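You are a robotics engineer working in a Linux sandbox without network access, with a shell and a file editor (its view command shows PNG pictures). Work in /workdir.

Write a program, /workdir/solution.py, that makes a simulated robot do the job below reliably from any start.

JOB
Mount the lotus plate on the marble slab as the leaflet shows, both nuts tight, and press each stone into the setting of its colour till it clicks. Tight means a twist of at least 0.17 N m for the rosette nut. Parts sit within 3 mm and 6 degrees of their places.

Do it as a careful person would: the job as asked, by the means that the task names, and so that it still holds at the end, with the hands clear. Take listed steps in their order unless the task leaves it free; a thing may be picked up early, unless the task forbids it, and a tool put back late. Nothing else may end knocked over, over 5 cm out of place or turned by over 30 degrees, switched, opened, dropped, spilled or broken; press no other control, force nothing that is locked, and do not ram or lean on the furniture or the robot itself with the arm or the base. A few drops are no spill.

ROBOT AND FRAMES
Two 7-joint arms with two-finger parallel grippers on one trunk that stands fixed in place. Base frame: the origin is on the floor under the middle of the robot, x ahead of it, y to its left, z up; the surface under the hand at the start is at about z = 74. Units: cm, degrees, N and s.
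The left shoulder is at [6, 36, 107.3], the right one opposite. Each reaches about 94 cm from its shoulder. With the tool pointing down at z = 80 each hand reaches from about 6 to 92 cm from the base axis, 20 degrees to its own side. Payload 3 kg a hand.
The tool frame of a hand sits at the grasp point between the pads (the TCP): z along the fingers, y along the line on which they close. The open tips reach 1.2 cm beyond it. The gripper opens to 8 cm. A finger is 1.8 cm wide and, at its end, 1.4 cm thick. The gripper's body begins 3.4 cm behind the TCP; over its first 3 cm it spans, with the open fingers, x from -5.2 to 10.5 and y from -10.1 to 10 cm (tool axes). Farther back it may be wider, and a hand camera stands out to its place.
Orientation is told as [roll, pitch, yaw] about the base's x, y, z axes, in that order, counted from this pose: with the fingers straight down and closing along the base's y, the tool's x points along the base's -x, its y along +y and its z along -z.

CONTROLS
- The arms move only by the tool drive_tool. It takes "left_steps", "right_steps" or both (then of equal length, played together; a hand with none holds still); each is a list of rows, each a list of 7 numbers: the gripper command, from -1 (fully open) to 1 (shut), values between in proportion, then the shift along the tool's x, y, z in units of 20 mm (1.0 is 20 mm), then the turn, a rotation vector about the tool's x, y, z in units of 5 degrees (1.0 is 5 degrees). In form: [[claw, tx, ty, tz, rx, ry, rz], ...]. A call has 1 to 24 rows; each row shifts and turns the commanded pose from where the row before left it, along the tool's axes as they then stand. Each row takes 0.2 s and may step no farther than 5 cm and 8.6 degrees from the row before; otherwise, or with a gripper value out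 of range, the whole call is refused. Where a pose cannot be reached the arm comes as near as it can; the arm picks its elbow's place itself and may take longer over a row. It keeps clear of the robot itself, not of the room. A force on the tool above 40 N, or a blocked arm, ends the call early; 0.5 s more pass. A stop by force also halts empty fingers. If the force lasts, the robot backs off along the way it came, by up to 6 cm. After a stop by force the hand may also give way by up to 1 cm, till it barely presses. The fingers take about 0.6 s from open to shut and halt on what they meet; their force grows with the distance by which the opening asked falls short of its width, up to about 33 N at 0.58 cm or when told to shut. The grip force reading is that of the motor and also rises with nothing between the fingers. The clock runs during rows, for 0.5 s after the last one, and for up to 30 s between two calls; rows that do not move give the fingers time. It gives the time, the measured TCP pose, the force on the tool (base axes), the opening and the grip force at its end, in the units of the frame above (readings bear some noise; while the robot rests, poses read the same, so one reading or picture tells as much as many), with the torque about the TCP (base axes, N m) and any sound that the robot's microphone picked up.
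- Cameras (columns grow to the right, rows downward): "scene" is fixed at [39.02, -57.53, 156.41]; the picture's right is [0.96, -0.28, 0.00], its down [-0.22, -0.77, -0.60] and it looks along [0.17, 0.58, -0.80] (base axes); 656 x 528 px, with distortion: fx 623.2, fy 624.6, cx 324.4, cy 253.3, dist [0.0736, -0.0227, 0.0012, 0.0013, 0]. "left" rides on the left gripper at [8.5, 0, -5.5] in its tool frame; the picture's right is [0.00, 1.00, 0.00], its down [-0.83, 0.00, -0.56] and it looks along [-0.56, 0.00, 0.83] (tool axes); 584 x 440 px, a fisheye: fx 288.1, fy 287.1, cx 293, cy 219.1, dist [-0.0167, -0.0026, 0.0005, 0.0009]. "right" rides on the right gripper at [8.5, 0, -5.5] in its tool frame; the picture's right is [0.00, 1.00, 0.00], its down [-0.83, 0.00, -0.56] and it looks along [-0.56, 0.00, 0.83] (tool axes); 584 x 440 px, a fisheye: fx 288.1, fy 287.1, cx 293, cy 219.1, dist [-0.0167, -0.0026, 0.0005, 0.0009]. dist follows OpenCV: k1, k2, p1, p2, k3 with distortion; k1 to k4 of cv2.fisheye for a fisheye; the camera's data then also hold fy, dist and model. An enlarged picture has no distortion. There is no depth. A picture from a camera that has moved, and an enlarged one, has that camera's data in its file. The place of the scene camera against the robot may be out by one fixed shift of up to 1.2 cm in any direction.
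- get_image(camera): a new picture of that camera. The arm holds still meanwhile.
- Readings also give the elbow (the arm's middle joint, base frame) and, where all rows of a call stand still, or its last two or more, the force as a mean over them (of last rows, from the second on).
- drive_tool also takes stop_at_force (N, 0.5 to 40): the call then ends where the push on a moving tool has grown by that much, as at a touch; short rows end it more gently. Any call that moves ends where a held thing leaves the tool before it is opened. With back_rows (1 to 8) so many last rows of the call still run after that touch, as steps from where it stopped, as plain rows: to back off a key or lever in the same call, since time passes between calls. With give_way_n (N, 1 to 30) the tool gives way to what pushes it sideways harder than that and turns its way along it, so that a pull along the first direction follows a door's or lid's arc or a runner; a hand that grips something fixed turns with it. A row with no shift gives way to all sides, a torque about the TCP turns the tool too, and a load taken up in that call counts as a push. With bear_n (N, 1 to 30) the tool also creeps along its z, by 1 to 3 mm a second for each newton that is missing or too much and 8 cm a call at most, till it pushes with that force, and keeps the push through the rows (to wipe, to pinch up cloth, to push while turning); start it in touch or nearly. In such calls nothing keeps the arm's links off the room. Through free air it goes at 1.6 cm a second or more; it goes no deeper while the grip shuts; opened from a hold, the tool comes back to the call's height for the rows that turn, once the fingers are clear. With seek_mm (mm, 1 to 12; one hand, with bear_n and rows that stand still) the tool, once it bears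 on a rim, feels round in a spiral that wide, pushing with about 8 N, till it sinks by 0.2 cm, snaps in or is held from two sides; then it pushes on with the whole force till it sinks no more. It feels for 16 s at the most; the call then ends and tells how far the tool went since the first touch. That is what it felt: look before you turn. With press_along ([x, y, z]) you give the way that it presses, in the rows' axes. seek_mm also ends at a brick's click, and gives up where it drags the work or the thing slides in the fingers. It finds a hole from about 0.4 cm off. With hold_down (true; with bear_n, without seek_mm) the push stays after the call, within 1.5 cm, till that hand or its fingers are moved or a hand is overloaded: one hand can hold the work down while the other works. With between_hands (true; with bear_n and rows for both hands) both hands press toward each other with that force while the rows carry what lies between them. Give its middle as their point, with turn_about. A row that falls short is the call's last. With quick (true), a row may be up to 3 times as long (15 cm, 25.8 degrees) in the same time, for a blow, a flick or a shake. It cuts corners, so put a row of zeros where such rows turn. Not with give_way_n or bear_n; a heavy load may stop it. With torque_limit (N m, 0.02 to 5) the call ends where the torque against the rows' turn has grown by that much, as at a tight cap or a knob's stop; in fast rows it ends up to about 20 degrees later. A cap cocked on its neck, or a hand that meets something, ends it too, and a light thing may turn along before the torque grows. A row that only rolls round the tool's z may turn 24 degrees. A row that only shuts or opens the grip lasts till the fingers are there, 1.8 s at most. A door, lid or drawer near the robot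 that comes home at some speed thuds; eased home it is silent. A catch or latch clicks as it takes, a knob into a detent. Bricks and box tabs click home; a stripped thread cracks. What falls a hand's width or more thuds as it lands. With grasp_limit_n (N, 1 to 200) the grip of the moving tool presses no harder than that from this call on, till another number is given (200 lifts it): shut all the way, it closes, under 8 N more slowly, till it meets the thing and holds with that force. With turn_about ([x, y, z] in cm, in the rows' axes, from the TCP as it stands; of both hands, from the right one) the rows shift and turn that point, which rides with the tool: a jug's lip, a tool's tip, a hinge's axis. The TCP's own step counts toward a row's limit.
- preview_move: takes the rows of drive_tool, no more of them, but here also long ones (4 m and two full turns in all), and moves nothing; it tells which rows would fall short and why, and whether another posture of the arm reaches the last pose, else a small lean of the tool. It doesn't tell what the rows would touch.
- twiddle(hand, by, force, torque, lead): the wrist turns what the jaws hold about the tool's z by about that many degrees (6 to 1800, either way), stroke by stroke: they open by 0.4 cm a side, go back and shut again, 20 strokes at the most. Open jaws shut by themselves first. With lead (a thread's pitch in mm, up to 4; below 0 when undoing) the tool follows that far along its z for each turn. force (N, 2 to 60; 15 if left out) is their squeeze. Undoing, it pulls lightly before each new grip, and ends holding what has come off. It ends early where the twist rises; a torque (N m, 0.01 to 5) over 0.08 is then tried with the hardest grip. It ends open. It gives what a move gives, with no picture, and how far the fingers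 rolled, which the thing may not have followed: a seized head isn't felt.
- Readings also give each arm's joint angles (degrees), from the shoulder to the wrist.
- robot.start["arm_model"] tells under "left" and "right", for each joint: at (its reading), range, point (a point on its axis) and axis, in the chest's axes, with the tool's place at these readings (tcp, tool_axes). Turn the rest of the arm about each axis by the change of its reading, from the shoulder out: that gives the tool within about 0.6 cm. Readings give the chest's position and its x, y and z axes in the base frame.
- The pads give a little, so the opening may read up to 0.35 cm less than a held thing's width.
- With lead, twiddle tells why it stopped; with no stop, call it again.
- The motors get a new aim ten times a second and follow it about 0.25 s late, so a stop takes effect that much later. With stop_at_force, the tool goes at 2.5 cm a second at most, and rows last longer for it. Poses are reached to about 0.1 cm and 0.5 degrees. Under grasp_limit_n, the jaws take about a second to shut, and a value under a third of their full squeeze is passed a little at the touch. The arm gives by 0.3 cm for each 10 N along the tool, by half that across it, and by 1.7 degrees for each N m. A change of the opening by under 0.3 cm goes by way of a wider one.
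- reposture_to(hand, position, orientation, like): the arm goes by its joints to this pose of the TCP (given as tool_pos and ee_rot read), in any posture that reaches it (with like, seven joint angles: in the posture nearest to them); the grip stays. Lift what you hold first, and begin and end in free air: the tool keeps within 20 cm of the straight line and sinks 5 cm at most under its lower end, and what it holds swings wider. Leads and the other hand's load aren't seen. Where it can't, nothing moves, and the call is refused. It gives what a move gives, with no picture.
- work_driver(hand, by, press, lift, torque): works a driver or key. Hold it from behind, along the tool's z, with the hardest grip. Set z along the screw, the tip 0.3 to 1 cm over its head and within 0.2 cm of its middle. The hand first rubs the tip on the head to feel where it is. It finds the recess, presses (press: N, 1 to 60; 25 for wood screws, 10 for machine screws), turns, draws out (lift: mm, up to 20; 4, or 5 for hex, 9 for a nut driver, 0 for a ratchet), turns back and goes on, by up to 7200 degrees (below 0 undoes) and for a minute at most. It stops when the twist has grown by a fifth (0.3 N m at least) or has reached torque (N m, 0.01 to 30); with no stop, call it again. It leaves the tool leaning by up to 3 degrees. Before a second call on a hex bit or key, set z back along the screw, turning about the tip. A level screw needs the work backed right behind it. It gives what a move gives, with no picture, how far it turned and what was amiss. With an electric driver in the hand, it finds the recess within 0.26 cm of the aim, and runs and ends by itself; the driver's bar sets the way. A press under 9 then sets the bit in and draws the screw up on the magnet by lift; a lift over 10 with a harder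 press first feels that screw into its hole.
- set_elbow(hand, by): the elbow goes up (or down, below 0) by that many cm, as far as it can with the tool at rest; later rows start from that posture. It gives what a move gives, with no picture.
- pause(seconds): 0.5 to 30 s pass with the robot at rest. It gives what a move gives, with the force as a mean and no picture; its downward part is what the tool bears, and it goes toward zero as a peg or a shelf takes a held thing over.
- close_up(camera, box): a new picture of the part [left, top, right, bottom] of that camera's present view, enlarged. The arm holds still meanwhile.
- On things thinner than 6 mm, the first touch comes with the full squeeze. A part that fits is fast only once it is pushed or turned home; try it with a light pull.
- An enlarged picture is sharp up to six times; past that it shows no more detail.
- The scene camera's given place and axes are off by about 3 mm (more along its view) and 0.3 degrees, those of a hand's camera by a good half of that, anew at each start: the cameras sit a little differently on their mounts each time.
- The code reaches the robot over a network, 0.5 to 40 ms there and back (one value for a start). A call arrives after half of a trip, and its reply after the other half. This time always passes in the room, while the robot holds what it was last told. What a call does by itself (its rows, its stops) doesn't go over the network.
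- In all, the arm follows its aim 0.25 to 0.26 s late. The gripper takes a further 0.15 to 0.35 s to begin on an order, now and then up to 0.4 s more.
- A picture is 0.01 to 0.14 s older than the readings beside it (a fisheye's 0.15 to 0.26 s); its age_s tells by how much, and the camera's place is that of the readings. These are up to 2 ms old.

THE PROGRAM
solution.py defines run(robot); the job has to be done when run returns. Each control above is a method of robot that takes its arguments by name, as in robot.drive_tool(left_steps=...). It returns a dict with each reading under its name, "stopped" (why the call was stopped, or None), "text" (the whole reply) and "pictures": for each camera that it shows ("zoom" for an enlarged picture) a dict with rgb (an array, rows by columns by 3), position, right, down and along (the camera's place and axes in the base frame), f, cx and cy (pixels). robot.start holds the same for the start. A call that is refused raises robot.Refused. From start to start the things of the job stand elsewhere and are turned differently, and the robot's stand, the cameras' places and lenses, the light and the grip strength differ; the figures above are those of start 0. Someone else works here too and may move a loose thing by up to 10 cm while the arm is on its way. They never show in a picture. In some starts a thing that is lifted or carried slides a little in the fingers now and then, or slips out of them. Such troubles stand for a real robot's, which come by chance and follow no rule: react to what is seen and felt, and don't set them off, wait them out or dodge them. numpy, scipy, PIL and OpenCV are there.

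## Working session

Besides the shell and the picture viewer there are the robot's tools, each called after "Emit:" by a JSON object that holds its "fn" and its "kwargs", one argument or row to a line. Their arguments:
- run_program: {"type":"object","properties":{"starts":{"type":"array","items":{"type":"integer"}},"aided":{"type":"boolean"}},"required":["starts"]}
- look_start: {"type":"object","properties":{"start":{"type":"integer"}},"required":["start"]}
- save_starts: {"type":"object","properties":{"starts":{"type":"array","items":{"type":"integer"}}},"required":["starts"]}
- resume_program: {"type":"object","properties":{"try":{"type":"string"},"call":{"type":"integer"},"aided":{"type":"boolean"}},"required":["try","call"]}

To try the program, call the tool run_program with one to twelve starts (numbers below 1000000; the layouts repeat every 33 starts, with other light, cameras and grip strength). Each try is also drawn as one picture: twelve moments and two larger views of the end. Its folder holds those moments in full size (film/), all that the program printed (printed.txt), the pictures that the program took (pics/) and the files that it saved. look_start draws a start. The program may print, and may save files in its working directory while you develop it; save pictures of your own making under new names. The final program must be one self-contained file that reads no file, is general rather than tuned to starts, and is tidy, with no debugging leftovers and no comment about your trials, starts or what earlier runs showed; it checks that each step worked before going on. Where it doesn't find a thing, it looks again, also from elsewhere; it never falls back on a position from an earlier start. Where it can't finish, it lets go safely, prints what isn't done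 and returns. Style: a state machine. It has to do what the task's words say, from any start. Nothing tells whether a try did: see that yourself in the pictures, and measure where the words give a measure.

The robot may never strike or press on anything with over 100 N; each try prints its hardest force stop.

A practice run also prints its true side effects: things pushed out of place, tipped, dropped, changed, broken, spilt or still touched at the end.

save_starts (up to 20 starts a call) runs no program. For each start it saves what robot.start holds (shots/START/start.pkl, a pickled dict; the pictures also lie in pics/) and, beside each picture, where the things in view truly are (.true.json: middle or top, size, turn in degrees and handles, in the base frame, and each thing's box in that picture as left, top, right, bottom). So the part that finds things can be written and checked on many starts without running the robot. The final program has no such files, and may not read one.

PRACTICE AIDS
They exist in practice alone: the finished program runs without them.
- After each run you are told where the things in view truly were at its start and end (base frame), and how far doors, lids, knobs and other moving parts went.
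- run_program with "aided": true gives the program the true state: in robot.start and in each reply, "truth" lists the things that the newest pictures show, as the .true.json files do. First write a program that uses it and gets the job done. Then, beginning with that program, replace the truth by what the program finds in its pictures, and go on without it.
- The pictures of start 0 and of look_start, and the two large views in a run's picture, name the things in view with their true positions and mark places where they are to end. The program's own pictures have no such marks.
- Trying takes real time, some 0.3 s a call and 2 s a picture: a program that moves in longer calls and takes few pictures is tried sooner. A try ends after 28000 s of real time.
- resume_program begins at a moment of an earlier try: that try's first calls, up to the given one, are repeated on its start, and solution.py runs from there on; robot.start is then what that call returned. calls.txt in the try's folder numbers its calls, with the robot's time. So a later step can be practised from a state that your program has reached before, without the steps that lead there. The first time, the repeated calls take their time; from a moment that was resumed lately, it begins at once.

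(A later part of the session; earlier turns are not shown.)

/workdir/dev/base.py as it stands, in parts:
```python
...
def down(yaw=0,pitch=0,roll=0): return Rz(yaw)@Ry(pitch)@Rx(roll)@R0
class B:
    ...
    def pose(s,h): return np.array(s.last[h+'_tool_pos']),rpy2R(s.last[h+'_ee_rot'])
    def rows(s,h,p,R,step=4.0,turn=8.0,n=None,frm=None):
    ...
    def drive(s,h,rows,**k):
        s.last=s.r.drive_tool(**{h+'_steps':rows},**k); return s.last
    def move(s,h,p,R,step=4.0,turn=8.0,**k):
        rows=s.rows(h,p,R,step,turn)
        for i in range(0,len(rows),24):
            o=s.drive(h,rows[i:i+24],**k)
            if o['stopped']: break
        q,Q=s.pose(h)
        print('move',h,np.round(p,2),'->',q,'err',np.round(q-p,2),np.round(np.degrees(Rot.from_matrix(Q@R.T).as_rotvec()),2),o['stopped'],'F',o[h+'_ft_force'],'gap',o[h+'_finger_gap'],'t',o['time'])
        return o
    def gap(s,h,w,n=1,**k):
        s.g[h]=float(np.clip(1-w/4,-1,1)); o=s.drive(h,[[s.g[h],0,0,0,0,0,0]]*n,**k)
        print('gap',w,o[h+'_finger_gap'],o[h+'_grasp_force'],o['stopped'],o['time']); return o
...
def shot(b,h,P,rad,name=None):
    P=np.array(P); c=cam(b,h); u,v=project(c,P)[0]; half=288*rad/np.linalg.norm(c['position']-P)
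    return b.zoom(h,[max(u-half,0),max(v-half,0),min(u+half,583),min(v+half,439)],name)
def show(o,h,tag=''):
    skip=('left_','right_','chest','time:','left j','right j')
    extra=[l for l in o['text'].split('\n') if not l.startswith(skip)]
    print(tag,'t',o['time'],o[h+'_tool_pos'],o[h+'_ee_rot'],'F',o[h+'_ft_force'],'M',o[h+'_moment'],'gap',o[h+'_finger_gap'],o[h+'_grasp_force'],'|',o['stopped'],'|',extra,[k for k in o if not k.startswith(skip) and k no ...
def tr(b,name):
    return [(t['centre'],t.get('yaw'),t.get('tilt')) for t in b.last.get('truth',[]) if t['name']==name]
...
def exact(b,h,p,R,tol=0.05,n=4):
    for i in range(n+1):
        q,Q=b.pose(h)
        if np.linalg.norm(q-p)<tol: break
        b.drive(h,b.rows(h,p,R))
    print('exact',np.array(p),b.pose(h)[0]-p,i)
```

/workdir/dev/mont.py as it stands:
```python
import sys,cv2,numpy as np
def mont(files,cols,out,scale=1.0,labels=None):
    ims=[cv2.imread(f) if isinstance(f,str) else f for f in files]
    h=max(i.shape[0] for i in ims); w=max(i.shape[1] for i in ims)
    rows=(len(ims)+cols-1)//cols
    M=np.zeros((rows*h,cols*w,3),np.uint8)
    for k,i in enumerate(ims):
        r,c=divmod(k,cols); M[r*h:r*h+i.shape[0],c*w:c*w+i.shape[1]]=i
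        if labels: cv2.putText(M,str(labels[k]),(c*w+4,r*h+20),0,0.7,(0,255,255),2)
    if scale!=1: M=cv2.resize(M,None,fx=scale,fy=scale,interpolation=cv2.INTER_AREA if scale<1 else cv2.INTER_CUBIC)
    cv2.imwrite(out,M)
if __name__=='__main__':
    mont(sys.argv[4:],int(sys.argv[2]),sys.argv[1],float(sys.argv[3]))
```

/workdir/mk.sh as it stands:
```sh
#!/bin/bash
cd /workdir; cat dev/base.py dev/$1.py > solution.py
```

View /workdir/view/a.png

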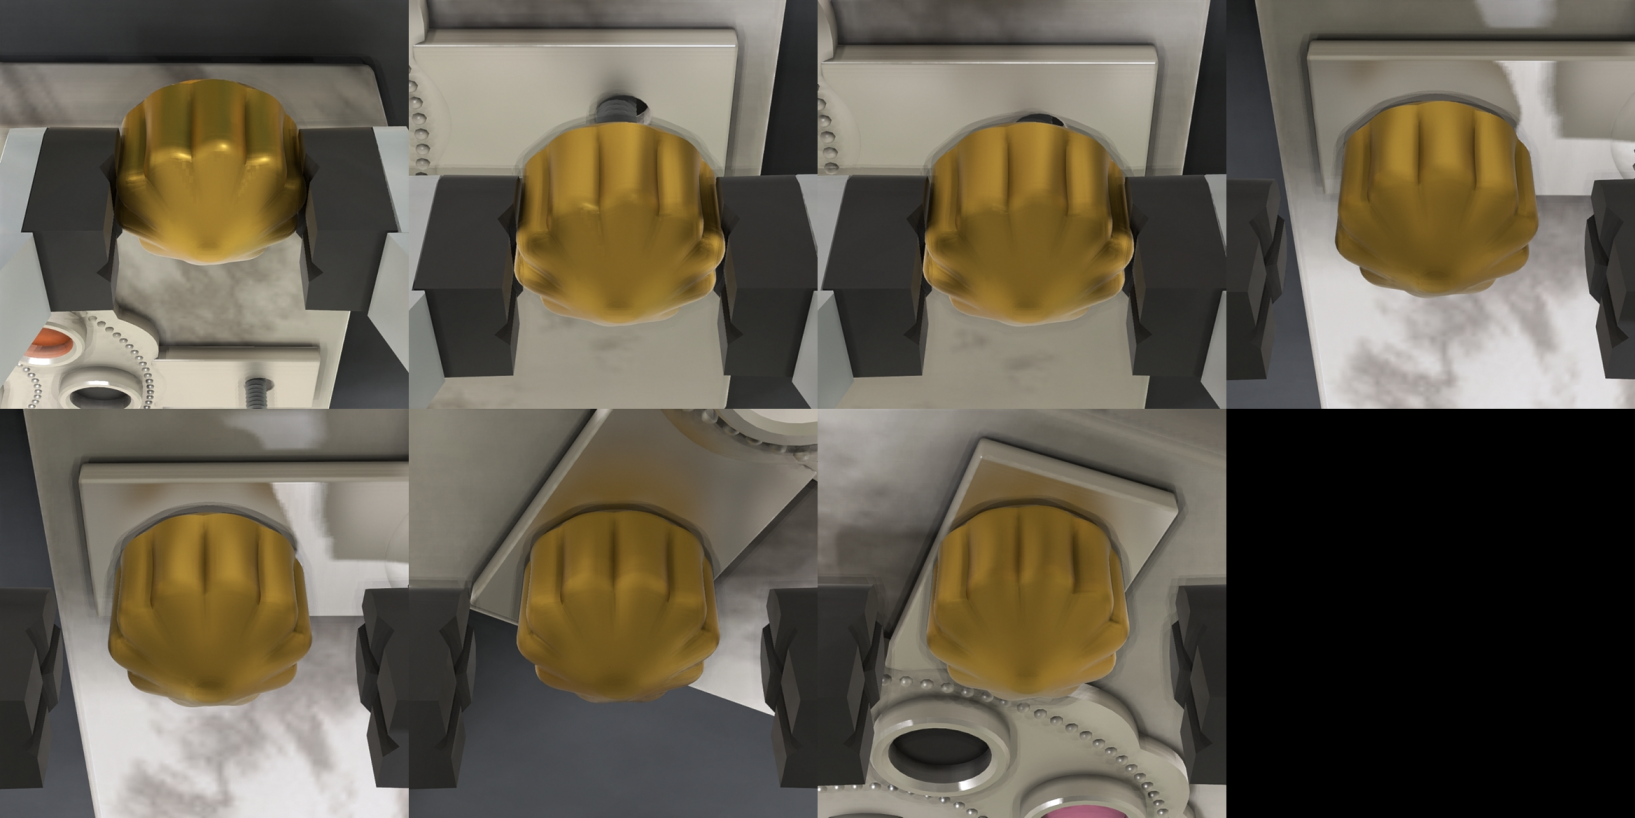

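```bash
cd /workdir; cat > dev/e7.py <<'E'
def run(robot):
    b=B(robot); h='left'; b.g[h]=0
    show(b.drive(h,[[1,0,0,0,0,0,0]]),h,'grip'); b.g[h]=1
    for k in range(14):
        o=b.drive(h,[[1,0,0,0,0,0,0.4]]+[[1,0,0,0,0,0,0]]*3); show(o,h,'turn')
    b.last=robot.get_image(camera=h); print(tr(b,'rosette nut'),tr(b,'marble slab'))
    b.gap(h,4); q,R=b.pose(h); b.move(h,q+[0,0,8],R); b.move(h,[50,35,100],down())
    h='right'
    for name,N,H,depth,S,rim in [('red stone',[47.8,-7,74],2.7,1.2,[66.03,0.07],79.0),('orange stone',[55.3,-19.9,75.2],1.7,0.9,[66.03-3.11,0.07+3.11],78.2),('blue stone',[64.4,-15.1,75.2],1.7,0.9,[66.03+3.11,0.07-3.11],78.2)]:
        N=np.array(N)+[0,0,H-depth+1.2]; R=down(0 if H>2 else 45)
        b.gap(h,H+1); b.move(h,N+[0,0,6],R); exact(b,h,N+[0,0,2],R,0.15);b.move(h,N,R,step=0.5,stop_at_force=5); exact(b,h,N,R,0.08)
        show(b.drive(h,[[1,0,0,0,0,0,0]]),h,'grip'); b.g[h]=1; off=b.pose(h)[0]-N
        b.move(h,N+[0,0,8],R); shot(b,h,b.pose(h)[0]-[0,0,1.2],2.5,name[:3]+'held')
        S=np.array([*S,rim+H-depth+1.2+0.2])+off
        b.move(h,S+[0,0,3],R);shot(b,h,b.pose(h)[0]-[0,0,3],4,name[:3]+'hover');exact(b,h,S,R); shot(b,h,b.pose(h)[0]-[0,0,2],2.5,name[:3]+'above')
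        for k in range(22):
            o=b.drive(h,[[1,0,0,0.05,0,0,0]]+[[1,0,0,0,0,0,0]]*3); show(o,h,'push %.2f'%(o[h+'_tool_pos'][2]-S[2]+0.2))
            if o['stopped'] or o[h+'_ft_force'][2]>30: break
        shot(b,h,b.pose(h)[0]-[0,0,2],2.5,name[:3]+'in')
        b.gap(h,H+0.4); b.move(h,S+[0,0,5],R); shot(b,h,[66,0,78],6)
        b.last=robot.get_image(camera=h); print(tr(b,name))
E
./mk.sh e7
```

```text
(no output)
```

Emit:
{"fn": "resume_program", "kwargs": {
  "try": "runs/008_start12",
  "call": 63,
  "aided": true
}}

```text
start 12: the program ran to its end; ended at 407 s after 151 calls; force stops 0; side effects: none; picture: runs/009_start12/film.png
truly, at the start (base frame, cm): marble slab middle [66.0, 0.0, 77.0], turned -90.0 degrees; lotus plate middle [70.5, 22.8, 76.0], turned 0.0 degrees; rosette nut middle [52.8, 7.3, 76.1], turned -42.0 degrees; rosette nut middle [47.0, 5.7, 74.9], turned 109.0 degrees; white stone middle [82.0, -3.3, 76.0], turned 15.0 degrees; purple stone middle [78.3, -8.1, 76.0], turned 22.0 degrees; orange stone middle [55.3, -19.9, 76.0], turned -133.0 degrees; teal stone middle [74.9, -21.4, 76.0], turned -138.0 degrees; pink stone middle [81.4, 0.1, 76.0], turned -56.0 degrees; green stone middle [80.0, -14.4, 76.0], turned 153.0 degrees; black stone middle [77.0, -27.3, 76.0], turned 20.0 degrees; red stone middle [47.8, -7.0, 75.4], turned 92.0 degrees; blue stone middle [64.4, -15.1, 76.0], turned 96.0 degrees; yellow stone middle [81.3, -24.0, 76.0], turned 97.0 degrees; grey work board middle [67.0, 0.0, 74.6], turned -90.0 degrees; blue work t-shirt middle [64.9, 44.1, 79.0]
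truly, at the end (base frame, cm): marble slab middle [66.0, 0.0, 77.0], turned -90.0 degrees; lotus plate middle [67.9, 0.2, 78.2], turned -90.0 degrees; rosette nut middle [66.0, 8.8, 78.7], turned 53.0 degrees; rosette nut middle [47.0, 5.7, 74.9], turned 109.0 degrees; white stone middle [82.0, -3.3, 76.0], turned 15.0 degrees; purple stone middle [78.3, -8.1, 76.0], turned 22.0 degrees; orange stone middle [63.0, 3.3, 78.7], turned -133.0 degrees; teal stone middle [74.9, -21.4, 76.0], turned -138.0 degrees; pink stone middle [81.4, 0.1, 76.0], turned -56.0 degrees; green stone middle [80.0, -14.4, 76.0], turned 153.0 degrees; black stone middle [77.0, -27.3, 76.0], turned 20.0 degrees; red stone middle [66.2, 0.2, 79.2], turned 93.0 degrees; blue stone middle [69.3, -3.0, 78.7], turned 98.0 degrees; yellow stone middle [81.3, -24.0, 76.0], turned 97.0 degrees; grey work board middle [67.0, 0.0, 74.6], turned -90.0 degrees; plaque leaflet middle [95.0, -3.9, 87.3], turned -92.0 degrees
.0] F [3.6, 1.3, 1.3] M [0.03, -0.06, -0.02] gap 1.46 38.9 | None | [] []
push -0.38 t 383.1 [69.19, -3.04, 79.76] [0.2, -0.7, 45.1] F [5.7, 3.5, -0.4] M [0.03, 0.0, -0.01] gap 1.46 38.7 | None | ['heard: snap'] ['heard']
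push -0.38 t 384.4 [69.19, -3.04, 79.76] [0.2, -0.7, 45.0] F [3.2, 1.5, 1.1] M [0.01, -0.01, -0.04] gap 1.46 39.6 | None | [] []
push -0.38 t 385.7 [69.19, -3.04, 79.76] [0.2, -0.6, 45.0] F [2.5, 1.7, 1.3] M [-0.04, 0.08, 0.01] gap 1.46 39.1 | None | [] []
push -0.38 t 387.0 [69.19, -3.04, 79.76] [0.2, -0.6, 45.0] F [1.6, 0.9, 5.8] M [0.02, 0.09, 0.03] gap 1.46 38.7 | None | [] []
push -0.38 t 388.3 [69.19, -3.04, 79.76] [0.3, -0.7, 45.0] F [-0.3, -0.5, 8.4] M [-0.02, 0.04, -0.01] gap 1.46 38.8 | None | [] []
push -0.38 t 389.6 [69.19, -3.04, 79.76] [0.3, -0.7, 45.0] F [0.1, 0.0, 8.6] M [0.02, 0.13, -0.01] gap 1.46 38.7 | None | [] []
push -0.38 t 390.9 [69.19, -3.04, 79.76] [0.2, -0.7, 45.0] F [-1.4, -1.2, 10.8] M [-0.01, 0.09, -0.07] gap 1.46 39.0 | None | [] []
push -0.38 t 392.2 [69.2, -3.03, 79.76] [0.2, -0.7, 45.0] F [-1.5, -2.7, 14.2] M [0.0, 0.12, -0.04] gap 1.46 39.3 | None | [] []
push -0.39 t 393.6 [69.2, -3.03, 79.75] [0.2, -0.7, 45.0] F [-3.8, -2.1, 16.0] M [-0.04, 0.09, 0.01] gap 1.46 38.6 | None | [] []
push -0.39 t 394.9 [69.21, -3.02, 79.75] [0.1, -0.7, 45.0] F [-4.4, -3.1, 18.0] M [-0.04, 0.11, 0.0] gap 1.46 38.5 | None | [] []
push -0.40 t 396.2 [69.21, -3.02, 79.74] [0.1, -0.8, 45.0] F [-5.0, -3.3, 20.2] M [-0.05, 0.14, 0.04] gap 1.46 38.8 | None | [] []
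push -0.40 t 397.5 [69.22, -3.02, 79.74] [0.1, -0.8, 45.0] F [-7.6, -3.0, 22.2] M [-0.07, 0.04, -0.05] gap 1.46 38.3 | None | [] []
push -0.40 t 398.8 [69.22, -3.01, 79.74] [0.0, -1.0, 45.0] F [-4.1, -3.7, 23.5] M [-0.06, 0.03, 0.04] gap 1.46 38.9 | None | [] []
push -0.40 t 400.1 [69.23, -3.01, 79.74] [0.0, -1.0, 45.0] F [-6.3, -3.5, 25.2] M [-0.05, 0.08, 0.01] gap 1.46 39.1 | None | [] []
push -0.40 t 401.4 [69.23, -3.01, 79.74] [0.0, -1.1, 45.0] F [-5.9, -3.9, 26.6] M [-0.02, 0.09, 0.0] gap 1.46 38.9 | None | [] []
push -0.40 t 402.8 [69.24, -3.0, 79.74] [0.0, -1.1, 45.0] F [-8.4, -4.6, 28.9] M [-0.07, 0.08, 0.02] gap 1.46 39.0 | None | [] []
push -0.40 t 404.1 [69.24, -3.0, 79.74] [0.0, -1.1, 45.0] F [-9.5, -4.7, 29.2] M [-0.04, 0.07, -0.05] gap 1.46 38.7 | None | [] []
gap 2.1 2.07 0.0 None 406.0
move right [69.1  -3.03 85.34] -> [69.06 -3.1  83.78] err [-0.04 -0.07 -1.56] [-0.42  0.57 -0.  ] None F [0.0, 0.0, 0.5] gap 2.07 t 406.9
[([69.3, -3.0, 78.7], 98.0, 0)]
```

```bash
cd /workdir; cut -c1-220 runs/009*/printed.txt | grep -v ^move; python3 dev/mont.py view/a.png 5 0.65 $(ls runs/009*/pics/*zoom.png | tail -n 15)
```

```text
grip t 242.1 [65.92, 8.82, 79.81] [0.0, 0.5, -68.9] F [-1.0, 0.4, 0.8] M [0.02, -0.04, -0.04] gap 2.4 39.2 | None | [] []
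turn t 243.4 [65.91, 8.81, 79.81] [0.0, 0.5, -70.6] F [-1.8, -0.1, 0.3] M [-0.03, 0.17, 0.19] gap 2.4 39.1 | None | [] []
turn t 244.8 [65.92, 8.81, 79.8] [0.0, 0.5, -72.4] F [-1.9, -0.3, -0.8] M [-0.03, -0.16, 0.12] gap 2.4 39.3 | None | [] []
turn t 246.1 [65.92, 8.81, 79.8] [0.0, 0.5, -74.6] F [1.9, -0.6, 0.0] M [-0.06, -0.04, 0.25] gap 2.4 38.7 | None | [] []
turn t 247.4 [65.92, 8.81, 79.8] [0.0, 0.5, -76.3] F [-2.5, 0.9, 1.6] M [0.0, -0.23, 0.11] gap 2.41 39.1 | None | [] []
turn t 248.7 [65.92, 8.81, 79.8] [0.0, 0.5, -78.4] F [-0.6, 0.4, 0.9] M [0.04, 0.14, 0.23] gap 2.41 38.8 | None | [] []
turn t 250.0 [65.92, 8.82, 79.79] [0.0, 0.5, -80.5] F [0.4, -0.8, 0.7] M [-0.05, -0.17, 0.26] gap 2.45 39.1 | None | [] []
turn t 251.3 [65.92, 8.83, 79.79] [0.0, 0.5, -82.6] F [-0.4, -0.3, -0.3] M [-0.03, -0.17, 0.13] gap 2.43 39.4 | None | [] []
turn t 252.6 [65.92, 8.83, 79.79] [0.0, 0.5, -84.6] F [-1.2, 0.4, 2.1] M [0.03, 0.17, 0.18] gap 2.44 39.1 | None | [] []
turn t 253.9 [65.92, 8.82, 79.79] [0.0, 0.5, -86.7] F [3.5, -0.6, 0.3] M [-0.02, 0.11, 0.28] gap 2.45 38.8 | None | [] []
turn t 255.3 [65.92, 8.82, 79.79] [0.0, 0.5, -88.6] F [-1.5, 1.9, 0.7] M [0.04, -0.04, 0.16] gap 2.45 39.2 | None | [] []
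turn t 256.6 [65.92, 8.79, 79.79] [0.0, 0.5, -90.7] F [-2.2, 2.2, 0.0] M [-0.05, -0.19, 0.05] gap 2.43 39.3 | None | [] []
turn t 257.9 [65.92, 8.78, 79.79] [0.0, 0.5, -92.7] F [2.0, -0.9, -0.9] M [0.0, 0.17, 0.12] gap 2.43 38.9 | None | [] []
turn t 259.2 [65.92, 8.78, 79.79] [0.0, 0.5, -94.7] F [1.4, -0.8, -0.1] M [-0.07, -0.17, 0.03] gap 2.44 38.6 | None | [] []
turn t 260.5 [65.93, 8.83, 79.79] [0.1, 0.4, -96.9] F [3.0, -1.9, -0.1] M [-0.01, 0.03, 0.09] gap 2.44 38.5 | None | [] []
[([65.9, 8.8, 78.7], 53.0, 0), ([47.0, 5.7, 74.9], 109.0, 0)] [([66.0, 0.0, 77.0], -90.0, 0)]
gap 4 4.05 0.0 None 261.6
gap 3.7 3.71 0.2 None 266.8
exact [47.8 -7.  78.7] [-0.06 -0.09 -0.06] 2
exact [47.8 -7.  76.7] [-0.02 -0.03 -0.07] 1
grip t 274.2 [47.77, -7.03, 76.64] [0.0, 0.0, -0.5] F [-1.2, -0.3, 0.9] M [-0.01, 0.01, 0.03] gap 2.46 39.0 | None | [] []
exact [66.    0.04 81.84] [-0.04 -0.03  0.02] 4
push 0.11 t 281.8 [66.01, -0.08, 81.75] [-0.1, 0.2, 0.1] F [-0.2, -0.5, -0.2] M [-0.02, -0.01, 0.03] gap 2.46 38.9 | None | [] []
push -0.01 t 283.1 [66.0, -0.07, 81.63] [-0.1, 0.2, 0.1] F [0.3, -0.1, -0.1] M [0.02, 0.0, -0.01] gap 2.46 39.3 | None | [] []
push -0.01 t 284.4 [66.0, -0.07, 81.63] [-0.1, 0.2, 0.1] F [-0.7, -0.6, 0.4] M [0.01, 0.02, -0.01] gap 2.46 38.5 | None | [] []
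push -0.10 t 285.8 [66.0, -0.07, 81.54] [0.0, 0.2, 0.1] F [0.0, 0.8, -0.1] M [0.01, -0.02, -0.04] gap 2.46 38.6 | None | [] []
push -0.14 t 287.1 [66.01, -0.04, 81.5] [-0.1, 0.2, 0.1] F [-0.5, 1.6, 1.3] M [0.0, 0.0, -0.02] gap 2.46 39.0 | None | [] []
push -0.15 t 288.4 [65.99, -0.03, 81.49] [0.0, 0.1, 0.1] F [0.7, 1.3, 3.1] M [0.01, -0.07, -0.02] gap 2.46 38.9 | None | [] []
push -0.46 t 289.7 [66.02, 0.04, 81.18] [0.1, 0.2, 0.1] F [1.0, 3.2, 1.5] M [0.06, -0.01, -0.04] gap 2.46 39.1 | None | [] []
push -0.52 t 291.0 [66.0, 0.04, 81.12] [0.1, 0.1, 0.1] F [1.7, 4.1, 1.7] M [0.09, -0.02, -0.01] gap 2.46 39.3 | None | [] []
push -0.59 t 292.3 [66.01, 0.01, 81.05] [0.1, 0.1, 0.1] F [1.2, 3.5, 1.5] M [0.1, -0.04, -0.04] gap 2.46 39.2 | None | [] []
push -0.76 t 293.6 [66.0, 0.03, 80.88] [0.1, 0.1, 0.1] F [1.6, 3.6, 0.0] M [0.08, -0.04, -0.02] gap 2.46 38.9 | None | [] []
push -0.83 t 294.9 [65.99, 0.04, 80.81] [0.1, 0.1, 0.1] F [1.9, 3.8, 0.1] M [0.08, -0.06, -0.05] gap 2.46 38.7 | None | [] []
push -0.89 t 296.3 [65.99, 0.03, 80.75] [0.1, 0.1, 0.1] F [1.9, 3.8, 0.7] M [0.05, -0.02, -0.03] gap 2.46 39.0 | None | [] []
push -1.00 t 297.6 [65.99, 0.01, 80.64] [0.1, 0.1, 0.1] F [2.5, 3.9, 0.2] M [0.06, -0.08, -0.01] gap 2.46 39.4 | None | [] []
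push -1.08 t 298.9 [66.0, 0.02, 80.56] [0.1, 0.1, 0.1] F [2.3, 3.4, 1.4] M [0.05, -0.07, 0.03] gap 2.46 38.8 | None | [] []
push -1.21 t 300.2 [66.04, 0.08, 80.43] [0.0, 0.1, 0.1] F [3.1, 4.3, 0.8] M [-0.04, -0.04, 0.04] gap 2.46 38.9 | None | ['heard: snap'] ['heard']
push -1.21 t 301.5 [66.04, 0.08, 80.43] [0.0, 0.1, 0.1] F [1.0, 2.0, 3.7] M [-0.03, 0.02, -0.01] gap 2.46 39.2 | None | [] []
push -1.21 t 302.8 [66.04, 0.08, 80.43] [0.0, 0.1, 0.1] F [0.8, 2.8, 2.4] M [-0.01, -0.01, -0.04] gap 2.46 38.4 | None | [] []
push -1.21 t 304.1 [66.04, 0.08, 80.43] [0.0, 0.0, 0.1] F [2.7, 3.3, 6.4] M [-0.03, 0.01, 0.01] gap 2.46 39.0 | None | [] []
push -1.21 t 305.4 [66.03, 0.07, 80.43] [0.0, 0.0, 0.1] F [2.6, 3.8, 6.5] M [-0.02, 0.01, 0.0] gap 2.46 38.7 | None | [] []
push -1.21 t 306.8 [66.04, 0.07, 80.43] [0.0, 0.0, 0.1] F [-0.9, 1.0, 9.6] M [-0.03, 0.04, 0.01] gap 2.46 38.9 | None | [] []
push -1.21 t 308.1 [66.04, 0.08, 80.43] [0.0, 0.0, 0.1] F [-2.8, -0.1, 12.5] M [-0.06, 0.05, 0.0] gap 2.47 39.2 | None | [] []
push -1.21 t 309.4 [66.04, 0.07, 80.43] [0.0, 0.0, 0.1] F [-3.0, 0.0, 12.5] M [-0.08, -0.01, 0.02] gap 2.46 38.9 | None | [] []
gap 3.1 3.07 0.0 None 310.9
[([66.1, 0.1, 79.2], 93.0, 0)]
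gap 2.7 2.68 0.0 None 313.1
exact [ 55.3 -19.9  79.2] [ 0.01 -0.01  0.12] 2
exact [ 55.3 -19.9  77.2] [-0.06 -0.01  0.02] 3
grip t 321.4 [55.24, -19.91, 77.22] [0.0, 0.0, 44.9] F [-0.6, 0.4, -0.2] M [-0.03, 0.01, -0.02] gap 1.44 39.2 | None | [] []
exact [62.86  3.17 80.42] [0.02 0.04 0.01] 3
push 0.04 t 327.9 [62.96, 3.25, 80.26] [0.0, -0.1, 44.9] F [0.1, -0.2, -1.7] M [0.02, 0.0, 0.03] gap 1.44 38.9 | None | [] []
push -0.04 t 329.2 [63.0, 3.16, 80.18] [0.0, -0.1, 44.9] F [-0.3, 0.2, 0.0] M [0.01, -0.02, 0.0] gap 1.44 39.2 | None | [] []
push -0.14 t 330.5 [62.9, 3.15, 80.08] [0.0, -0.1, 44.9] F [-0.5, 0.4, 0.4] M [0.01, 0.03, -0.01] gap 1.44 39.1 | None | [] []
push -0.27 t 331.8 [62.9, 3.13, 79.95] [0.0, -0.1, 44.9] F [0.0, -0.2, 0.5] M [-0.03, 0.0, -0.03] gap 1.44 39.0 | None | [] []
push -0.32 t 333.1 [62.9, 3.13, 79.9] [0.0, -0.1, 44.9] F [0.1, -0.3, 0.7] M [0.01, 0.01, 0.02] gap 1.44 38.7 | None | [] []
push -0.44 t 334.4 [62.89, 3.17, 79.78] [0.0, 0.1, 44.9] F [-3.6, -1.5, 3.1] M [-0.03, 0.06, 0.02] gap 1.44 38.5 | None | ['heard: snap'] ['heard']
push -0.44 t 335.8 [62.9, 3.15, 79.78] [0.0, 0.1, 44.9] F [-2.1, -2.1, 4.0] M [-0.1, 0.02, 0.01] gap 1.44 39.1 | None | [] []
push -0.44 t 337.1 [62.91, 3.15, 79.78] [0.0, 0.1, 44.9] F [-4.1, -2.2, 7.2] M [-0.03, 0.05, 0.01] gap 1.43 38.9 | None | [] []
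push -0.44 t 338.4 [62.92, 3.16, 79.78] [0.0, 0.0, 45.0] F [-6.0, -3.1, 9.2] M [-0.01, 0.1, 0.02] gap 1.43 39.3 | None | [] []
push -0.44 t 339.7 [62.91, 3.16, 79.78] [-0.1, -0.1, 44.9] F [-4.5, -1.9, 9.0] M [0.09, 0.18, -0.01] gap 1.44 39.3 | None | [] []
push -0.45 t 341.0 [62.92, 3.16, 79.77] [0.0, -0.1, 44.9] F [-3.9, -1.8, 9.9] M [0.08, 0.16, 0.0] gap 1.44 39.2 | None | [] []
push -0.45 t 342.3 [62.92, 3.17, 79.77] [-0.1, -0.1, 44.9] F [-5.5, -2.1, 11.4] M [0.05, 0.12, -0.01] gap 1.44 38.4 | None | [] []
push -0.45 t 343.6 [62.93, 3.17, 79.77] [0.0, -0.1, 45.0] F [-8.1, -6.3, 14.4] M [-0.07, 0.13, 0.0] gap 1.44 38.7 | None | [] []
push -0.45 t 344.9 [62.93, 3.17, 79.77] [-0.1, -0.2, 44.9] F [-5.5, -5.4, 16.3] M [-0.06, 0.09, -0.01] gap 1.44 39.2 | None | [] []
push -0.46 t 346.2 [62.94, 3.18, 79.76] [-0.1, -0.2, 44.9] F [-6.1, -4.6, 17.9] M [-0.02, 0.14, 0.0] gap 1.44 38.7 | None | [] []
push -0.43 t 347.6 [62.95, 3.17, 79.79] [-0.1, -0.2, 44.9] F [-7.7, -6.0, 20.5] M [-0.06, 0.13, 0.0] gap 1.44 39.2 | None | [] []
push -0.44 t 348.9 [62.96, 3.17, 79.78] [-0.1, -0.3, 44.9] F [-8.8, -7.4, 22.2] M [-0.07, 0.11, 0.0] gap 1.44 38.9 | None | [] []
push -0.45 t 350.2 [62.96, 3.18, 79.77] [-0.1, -0.3, 44.9] F [-9.4, -7.6, 22.9] M [-0.05, 0.12, 0.01] gap 1.48 39.4 | None | [] []
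push -0.46 t 351.5 [62.98, 3.19, 79.76] [-0.1, -0.3, 44.9] F [-9.5, -6.8, 25.9] M [-0.01, 0.12, 0.01] gap 1.48 38.9 | None | [] []
push -0.47 t 352.8 [62.99, 3.2, 79.75] [-0.1, -0.3, 44.9] F [-10.9, -9.0, 26.7] M [-0.01, 0.12, 0.04] gap 1.48 39.0 | None | [] []
push -0.49 t 354.1 [63.02, 3.26, 79.73] [-0.2, -0.1, 44.9] F [-12.4, -10.5, 29.4] M [0.03, 0.17, -0.01] gap 1.44 39.3 | None | [] []
push -0.49 t 355.4 [63.02, 3.27, 79.73] [-0.3, -0.1, 44.9] F [-10.4, -8.7, 30.8] M [0.0, 0.18, 0.01] gap 1.44 39.2 | None | [] []
gap 2.1 2.13 0.0 None 357.4
[([63.0, 3.2, 78.7], -133.0, 0)]
gap 2.7 2.72 0.0 None 361.2
exact [ 64.4 -15.1  79.2] [-0.11 -0.02  0.03] 2
exact [ 64.4 -15.1  77.2] [-0.04  0.01 -0.05] 1
grip t 369.1 [64.36, -15.09, 77.14] [0.0, 0.0, 45.2] F [-0.2, 0.4, -0.2] M [0.01, 0.02, 0.0] gap 1.46 38.8 | None | [] []
exact [69.1  -3.03 80.34] [-0.03 -0.03  0.  ] 4
push 0.10 t 376.5 [69.06, -3.04, 80.24] [0.2, -0.5, 45.0] F [-0.2, -0.3, 0.6] M [0.0, -0.01, 0.0] gap 1.46 38.9 | None | [] []
push 0.01 t 377.8 [69.07, -3.04, 80.15] [0.2, -0.5, 45.0] F [-0.9, 0.2, -0.1] M [0.01, -0.02, -0.02] gap 1.46 39.7 | None | [] []
push -0.09 t 379.1 [69.06, -3.09, 80.05] [0.2, -0.7, 45.0] F [3.0, 1.1, 1.3] M [-0.02, -0.03, -0.01] gap 1.46 39.2 | None | [] []
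push -0.27 t 380.4 [69.13, -3.07, 79.87] [0.2, -0.6, 45.0] F [2.0, 1.7, 0.9] M [-0.02, -0.07, 0.0] gap 1.46 39.1 | None | [] []
push -0.30 t 381.7 [69.12, -3.07, 79.84] [0.1, -0.7, 45.0] F [3.6, 1.3, 1.3] M [0.03, -0.06, -0.02] gap 1.46 38.9 | None | [] []
push -0.38 t 383.1 [69.19, -3.04, 79.76] [0.2, -0.7, 45.1] F [5.7, 3.5, -0.4] M [0.03, 0.0, -0.01] gap 1.46 38.7 | None | ['heard: snap'] ['heard']
push -0.38 t 384.4 [69.19, -3.04, 79.76] [0.2, -0.7, 45.0] F [3.2, 1.5, 1.1] M [0.01, -0.01, -0.04] gap 1.46 39.6 | None | [] []
push -0.38 t 385.7 [69.19, -3.04, 79.76] [0.2, -0.6, 45.0] F [2.5, 1.7, 1.3] M [-0.04, 0.08, 0.01] gap 1.46 39.1 | None | [] []
push -0.38 t 387.0 [69.19, -3.04, 79.76] [0.2, -0.6, 45.0] F [1.6, 0.9, 5.8] M [0.02, 0.09, 0.03] gap 1.46 38.7 | None | [] []
push -0.38 t 388.3 [69.19, -3.04, 79.76] [0.3, -0.7, 45.0] F [-0.3, -0.5, 8.4] M [-0.02, 0.04, -0.01] gap 1.46 38.8 | None | [] []
push -0.38 t 389.6 [69.19, -3.04, 79.76] [0.3, -0.7, 45.0] F [0.1, 0.0, 8.6] M [0.02, 0.13, -0.01] gap 1.46 38.7 | None | [] []
push -0.38 t 390.9 [69.19, -3.04, 79.76] [0.2, -0.7, 45.0] F [-1.4, -1.2, 10.8] M [-0.01, 0.09, -0.07] gap 1.46 39.0 | None | [] []
push -0.38 t 392.2 [69.2, -3.03, 79.76] [0.2, -0.7, 45.0] F [-1.5, -2.7, 14.2] M [0.0, 0.12, -0.04] gap 1.46 39.3 | None | [] []
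push -0.39 t 393.6 [69.2, -3.03, 79.75] [0.2, -0.7, 45.0] F [-3.8, -2.1, 16.0] M [-0.04, 0.09, 0.01] gap 1.46 38.6 | None | [] []
push -0.39 t 394.9 [69.21, -3.02, 79.75] [0.1, -0.7, 45.0] F [-4.4, -3.1, 18.0] M [-0.04, 0.11, 0.0] gap 1.46 38.5 | None | [] []
push -0.40 t 396.2 [69.21, -3.02, 79.74] [0.1, -0.8, 45.0] F [-5.0, -3.3, 20.2] M [-0.05, 0.14, 0.04] gap 1.46 38.8 | None | [] []
push -0.40 t 397.5 [69.22, -3.02, 79.74] [0.1, -0.8, 45.0] F [-7.6, -3.0, 22.2] M [-0.07, 0.04, -0.05] gap 1.46 38.3 | None | [] []
push -0.40 t 398.8 [69.22, -3.01, 79.74] [0.0, -1.0, 45.0] F [-4.1, -3.7, 23.5] M [-0.06, 0.03, 0.04] gap 1.46 38.9 | None | [] []
push -0.40 t 400.1 [69.23, -3.01, 79.74] [0.0, -1.0, 45.0] F [-6.3, -3.5, 25.2] M [-0.05, 0.08, 0.01] gap 1.46 39.1 | None | [] []
push -0.40 t 401.4 [69.23, -3.01, 79.74] [0.0, -1.1, 45.0] F [-5.9, -3.9, 26.6] M [-0.02, 0.09, 0.0] gap 1.46 38.9 | None | [] []
push -0.40 t 402.8 [69.24, -3.0, 79.74] [0.0, -1.1, 45.0] F [-8.4, -4.6, 28.9] M [-0.07, 0.08, 0.02] gap 1.46 39.0 | None | [] []
push -0.40 t 404.1 [69.24, -3.0, 79.74] [0.0, -1.1, 45.0] F [-9.5, -4.7, 29.2] M [-0.04, 0.07, -0.05] gap 1.46 38.7 | None | [] []
gap 2.1 2.07 0.0 None 406.0
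[([69.3, -3.0, 78.7], 98.0, 0)]
```

View /workdir/view/a.png

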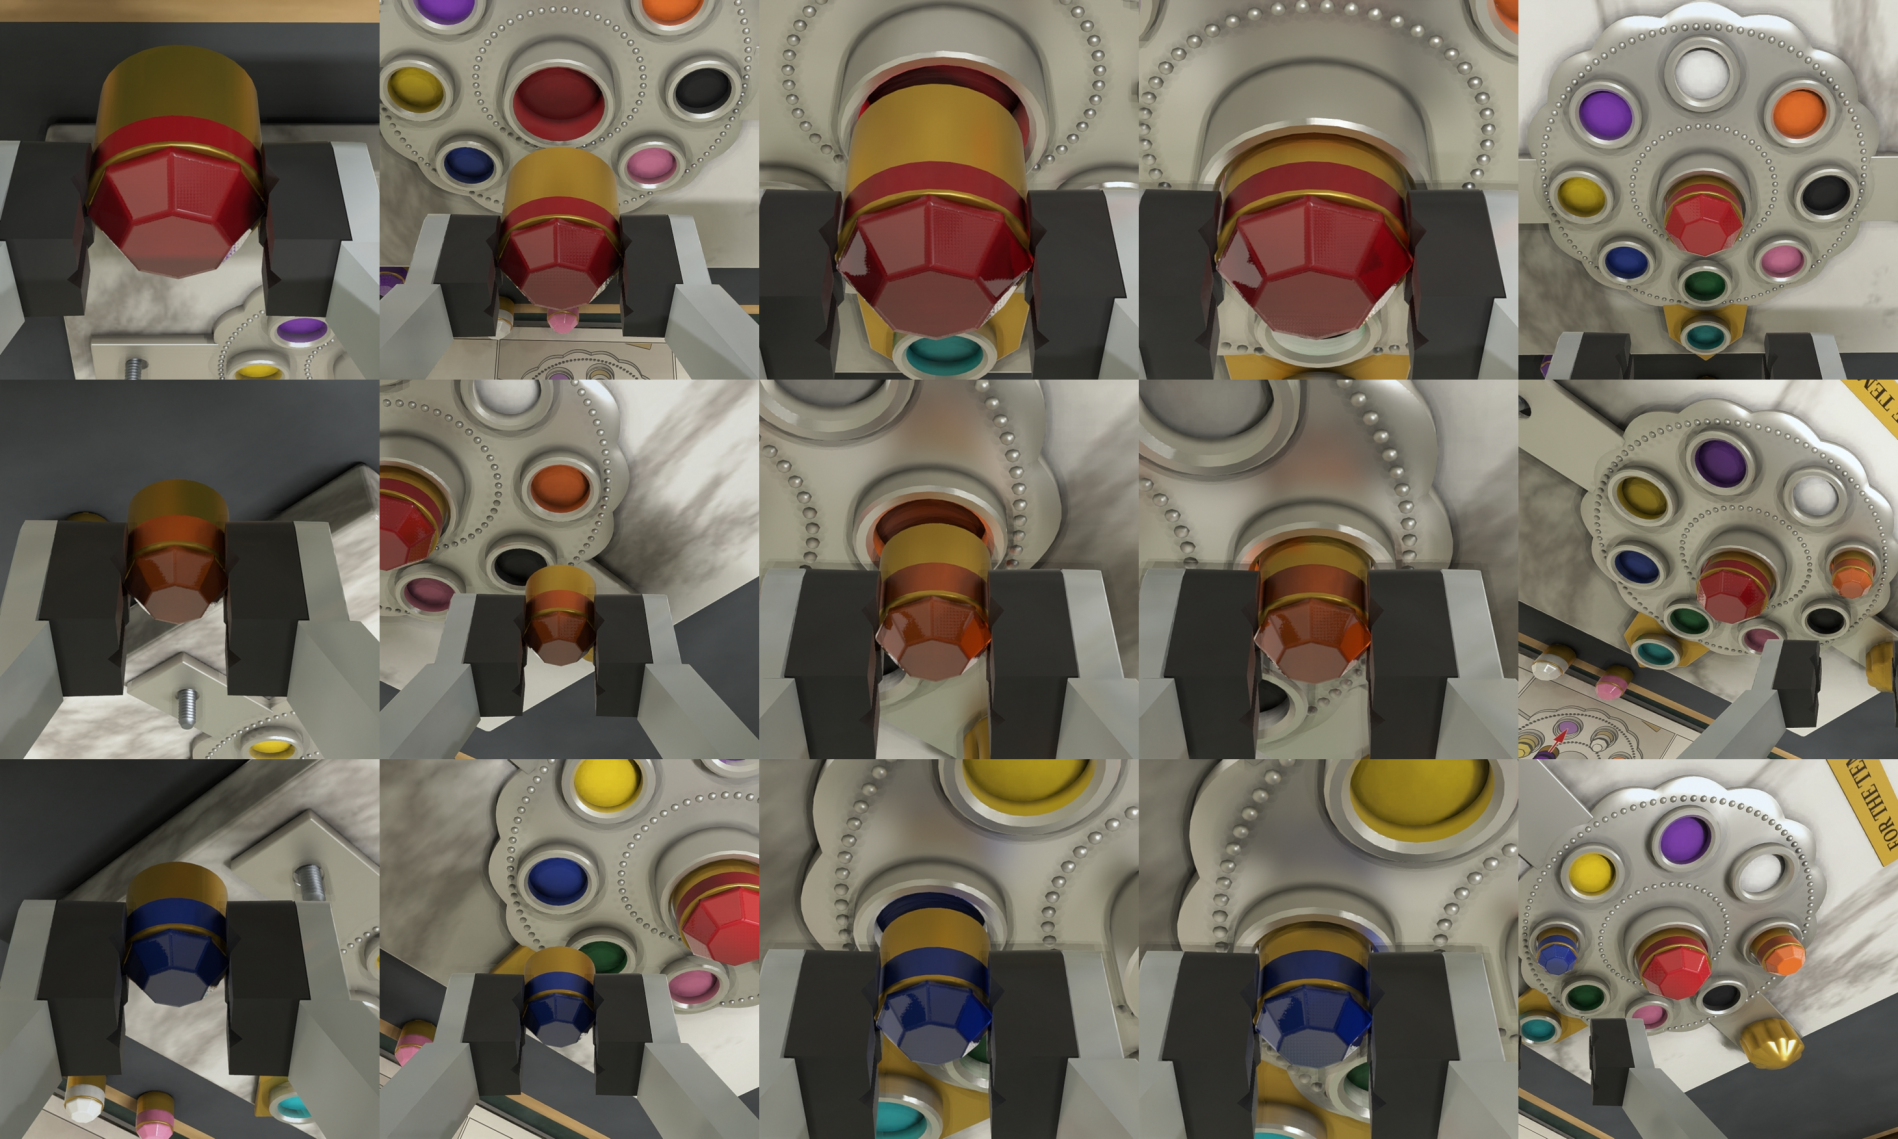

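```bash
cd /workdir; cat > dev/e8.py <<'E'
def run(robot):
    b=B(robot); h='left'; b.g[h]=0
    show(b.drive(h,[[1,0,0,0,0,0,0]]),h,'grip'); b.g[h]=1
    def step(a):
        n=int(np.ceil(abs(a)/8)); o=b.drive(h,[[1,0,0,0,0,0,a/5/n]]*n); M=[o[h+'_moment']]; hd=o.get('heard')
        for i in range(5): o=b.drive(h,[[1,0,0,0,0,0,0]]); M.append(o[h+'_moment'])
        b.last=robot.get_image(camera=h); M=np.array(M)
        print(a,'yaw',o[h+'_ee_rot'][2],'Mz',M[:,2],'mean',M.mean(0),'sd',M.std(0),'gap',o[h+'_finger_gap'],tr(b,'rosette nut')[0],hd)
    for a in [-20,-20,20,10,5,5]+[3]*10+[6]*8: step(a)
E
./mk.sh e8
```

```text
(no output)
```

Emit:
{"fn": "resume_program", "kwargs": {
  "try": "runs/008_start12",
  "call": 60,
  "aided": true
}}

```text
start 12: the program ran to its end; ended at 311 s after 169 calls; force stops 0; side effects: plaque nut is still touched; picture: runs/010_start12/film.png
truly, at the start (base frame, cm): marble slab middle [66.0, 0.0, 77.0], turned -90.0 degrees; lotus plate middle [70.5, 22.8, 76.0], turned 0.0 degrees; rosette nut middle [52.8, 7.3, 76.1], turned -42.0 degrees; rosette nut middle [47.0, 5.7, 74.9], turned 109.0 degrees; white stone middle [82.0, -3.3, 76.0], turned 15.0 degrees; purple stone middle [78.3, -8.1, 76.0], turned 22.0 degrees; orange stone middle [55.3, -19.9, 76.0], turned -133.0 degrees; teal stone middle [74.9, -21.4, 76.0], turned -138.0 degrees; pink stone middle [81.4, 0.1, 76.0], turned -56.0 degrees; green stone middle [80.0, -14.4, 76.0], turned 153.0 degrees; black stone middle [77.0, -27.3, 76.0], turned 20.0 degrees; red stone middle [47.8, -7.0, 75.4], turned 92.0 degrees; blue stone middle [64.4, -15.1, 76.0], turned 96.0 degrees; yellow stone middle [81.3, -24.0, 76.0], turned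 97.0 degrees; grey work board middle [67.0, 0.0, 74.6], turned -90.0 degrees; blue work t-shirt middle [64.9, 44.1, 79.0]
truly, at the end (base frame, cm): marble slab middle [66.0, 0.0, 77.0], turned -90.0 degrees; lotus plate middle [67.9, 0.1, 78.2], turned -90.0 degrees; rosette nut middle [66.0, 8.8, 78.7], turned 49.0 degrees; rosette nut middle [47.0, 5.7, 74.9], turned 109.0 degrees; white stone middle [82.0, -3.3, 76.0], turned 15.0 degrees; purple stone middle [78.3, -8.1, 76.0], turned 22.0 degrees; orange stone middle [55.3, -19.9, 76.0], turned -133.0 degrees; teal stone middle [74.9, -21.4, 76.0], turned -138.0 degrees; pink stone middle [81.4, 0.1, 76.0], turned -56.0 degrees; black stone middle [77.0, -27.3, 76.0], turned 20.0 degrees; red stone middle [47.8, -7.0, 75.4], turned 92.0 degrees; blue stone middle [64.4, -15.1, 76.0], turned 96.0 degrees; yellow stone middle [81.3, -24.0, 76.0], turned 97.0 degrees; grey work board middle [67.0, 0.0, 74.6], turned -90.0 degrees; plaque leaflet middle [95.0, -3.9, 87.3], turned -92.0 degrees; blue work t-shirt middle [64.9, 44.1, 79.0]
5.9, 8.8, 78.7], 67.0, 0) None
3 yaw 117.0 Mz [ 0.21  0.14  0.01  0.15 -0.04 -0.01] mean [-0.02  0.01  0.08] sd [0.03 0.15 0.09] gap 2.35 ([65.9, 8.8, 78.7], 64.0, 0) None
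3 yaw 114.0 Mz [ 0.06  0.27  0.06  0.07  0.04 -0.06] mean [-0.01 -0.06  0.07] sd [0.03 0.1  0.1 ] gap 2.35 ([65.9, 8.8, 78.7], 61.0, 0) None
3 yaw 111.1 Mz [0.24 0.04 0.07 0.23 0.26 0.13] mean [-0.01  0.01  0.16] sd [0.04 0.15 0.09] gap 2.35 ([65.9, 8.8, 78.7], 58.0, 0) None
3 yaw 108.1 Mz [ 0.21  0.02  0.23  0.21  0.22 -0.01] mean [-0.01 -0.04  0.15] sd [0.03 0.14 0.1 ] gap 2.35 ([65.9, 8.8, 78.7], 56.0, 0) None
3 yaw 105.1 Mz [0.26 0.18 0.29 0.38 0.07 0.35] mean [-0.02  0.06  0.25] sd [0.02 0.12 0.1 ] gap 2.35 ([65.9, 8.8, 78.7], 54.0, 0) None
3 yaw 102.2 Mz [0.49 0.44 0.29 0.11 0.28 0.34] mean [-0.    0.05  0.33] sd [0.03 0.15 0.12] gap 2.36 ([65.9, 8.8, 78.7], 52.0, 0) None
3 yaw 99.2 Mz [0.5  0.18 0.16 0.19 0.42 0.28] mean [-0.    0.01  0.29] sd [0.02 0.15 0.13] gap 2.41 ([65.9, 8.8, 78.7], 50.0, 0) None
3 yaw 96.3 Mz [0.32 0.27 0.14 0.03 0.03 0.18] mean [-0.01  0.03  0.16] sd [0.02 0.14 0.11] gap 2.42 ([65.9, 8.8, 78.7], 49.0, 0) None
3 yaw 93.1 Mz [0.37 0.12 0.23 0.13 0.1  0.13] mean [-0.01  0.07  0.18] sd [0.02 0.15 0.09] gap 2.44 ([65.9, 8.8, 78.7], 49.0, 0) None
3 yaw 90.1 Mz [0.23 0.17 0.24 0.18 0.22 0.09] mean [0.02 0.11 0.19] sd [0.03 0.12 0.05] gap 2.47 ([65.9, 8.8, 78.7], 49.0, 0) None
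6 yaw 88.7 Mz [ 0.15  0.    0.13  0.03 -0.04  0.02] mean [-0.01 -0.05  0.05] sd [0.03 0.15 0.07] gap 2.47 ([65.9, 8.8, 78.7], 49.0, 0) None
6 yaw 88.7 Mz [0.07 0.11 0.1  0.09 0.03 0.1 ] mean [-0.   -0.02  0.08] sd [0.03 0.16 0.03] gap 2.47 ([65.9, 8.8, 78.7], 49.0, 0) None
6 yaw 88.7 Mz [ 0.11  0.13  0.04  0.15 -0.06  0.08] mean [-0.    0.05  0.07] sd [0.01 0.11 0.07] gap 2.47 ([65.9, 8.8, 78.7], 49.0, 0) None
6 yaw 88.7 Mz [ 0.07  0.17 -0.07  0.09  0.1   0.06] mean [-0.01 -0.03  0.07] sd [0.04 0.18 0.07] gap 2.47 ([65.9, 8.8, 78.7], 49.0, 0) None
6 yaw 88.7 Mz [ 0.16  0.04  0.14  0.03  0.14 -0.03] mean [-0.01  0.    0.08] sd [0.04 0.19 0.07] gap 2.47 ([66.0, 8.8, 78.7], 49.0, 0) None
6 yaw 88.7 Mz [ 0.03  0.04  0.04  0.2  -0.04  0.13] mean [-0.   -0.05  0.07] sd [0.03 0.17 0.08] gap 2.47 ([66.0, 8.8, 78.7], 49.0, 0) None
6 yaw 88.7 Mz [0.13 0.21 0.09 0.07 0.14 0.08] mean [-0.01  0.04  0.12] sd [0.01 0.2  0.05] gap 2.47 ([66.0, 8.8, 78.7], 49.0, 0) None
6 yaw 88.7 Mz [ 0.08 -0.01  0.01  0.18  0.04  0.14] mean [-0.02 -0.01  0.07] sd [0.04 0.14 0.07] gap 2.47 ([66.0, 8.8, 78.7], 49.0, 0) None
```

```bash
cd /workdir; head -8 runs/010*/printed.txt
```

```text
grip t 206.0 [65.94, 8.77, 79.81] [-0.4, -0.6, 119.9] F [0.4, -0.1, 0.0] M [0.04, 0.04, -0.03] gap 2.39 39.2 | None | [] []
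-20 yaw 139.7 Mz [-0.04 -0.04  0.   -0.01 -0.02  0.01] mean [ 0.    0.01 -0.02] sd [0.03 0.01 0.02] gap 2.35 ([65.9, 8.8, 78.7], 87.0, 0) None
-20 yaw 160.2 Mz [ 0.01  0.02  0.01  0.04  0.03 -0.01] mean [ 0.01 -0.03  0.02] sd [0.02 0.02 0.02] gap 2.35 ([65.9, 8.8, 78.7], 107.0, 0) None
20 yaw 140.0 Mz [-0.01 -0.02 -0.03 -0.01 -0.05 -0.01] mean [ 0.03  0.02 -0.02] sd [0.02 0.02 0.01] gap 2.35 ([65.9, 8.8, 78.7], 87.0, 0) None
10 yaw 129.9 Mz [ 0.05  0.02  0.    0.01  0.03 -0.05] mean [ 0.01 -0.01  0.01] sd [0.03 0.03 0.03] gap 2.35 ([65.9, 8.8, 78.7], 77.0, 0) None
5 yaw 125.0 Mz [0.09 0.13 0.11 0.06 0.02 0.03] mean [-0.02 -0.02  0.07] sd [0.02 0.04 0.04] gap 2.35 ([65.9, 8.8, 78.7], 72.0, 0) None
5 yaw 120.0 Mz [0.1  0.08 0.01 0.01 0.04 0.03] mean [ 0.01 -0.01  0.05] sd [0.04 0.04 0.03] gap 2.35 ([65.9, 8.8, 78.7], 67.0, 0) None
3 yaw 117.0 Mz [ 0.21  0.14  0.01  0.15 -0.04 -0.01] mean [-0.02  0.01  0.08] sd [0.03 0.15 0.09] gap 2.35 ([65.9, 8.8, 78.7], 64.0, 0) None
```

```bash
cd /workdir; cat > dev/e9.py <<'E'
def run(robot):
    b=B(robot); h='right'
    b.move('left',[35,45,105],down())
    S=np.array([6,-36,107.3])
    def wrist(p,R):
        a=p-21*R[:,2]; u=S-a; u-=R[:,2]*(u@R[:,2]); return np.linalg.norm(a+8.8*u/np.linalg.norm(u)-S)
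    b.move(h,[60,-30,95],down(90)); b.move(h,[60,-30,90],down(180)); R=down(187,35); b.move(h,[70,-28,84],R)
    d=np.array([np.cos(0.12),np.sin(0.12),0])
    for r in [84,86,87,88,88.5,89,89.5,90,90.5,91]:
        p=S+d*r; p[2]=82
        q,Q=b.pose(h)
        o=robot.preview_move(right_steps=b.rows(h,p,R,n=1))
        print({k:v for k,v in o.items() if k!='pictures' and not k.startswith(('left_','right_','chest','truth'))})
        o=b.move(h,p,R,step=2); print('   wrist',round(wrist(p,R),2),o['right_joint angles'],o['right_elbow'])
    b.move(h,[60,-30,86],down(187,35))
    for yaw,t in [(187,55),(187,-28),(90,55),(90,-28),(0,55),(0,-28),(-70,55),(-70,-28)]:
        q,Q=b.pose(h); b.move(h,[55,-25,88],down(np.clip(b.last['right_ee_rot'][2]+(360 if b.last['right_ee_rot'][2]<-120 else 0),-70,187),0))
        o=b.move(h,[55,-25,88],down(yaw,t)); print('   ',yaw,t,o['right_joint angles'],o['right_elbow'])
E
./mk.sh e9
```

```text
(no output)
```

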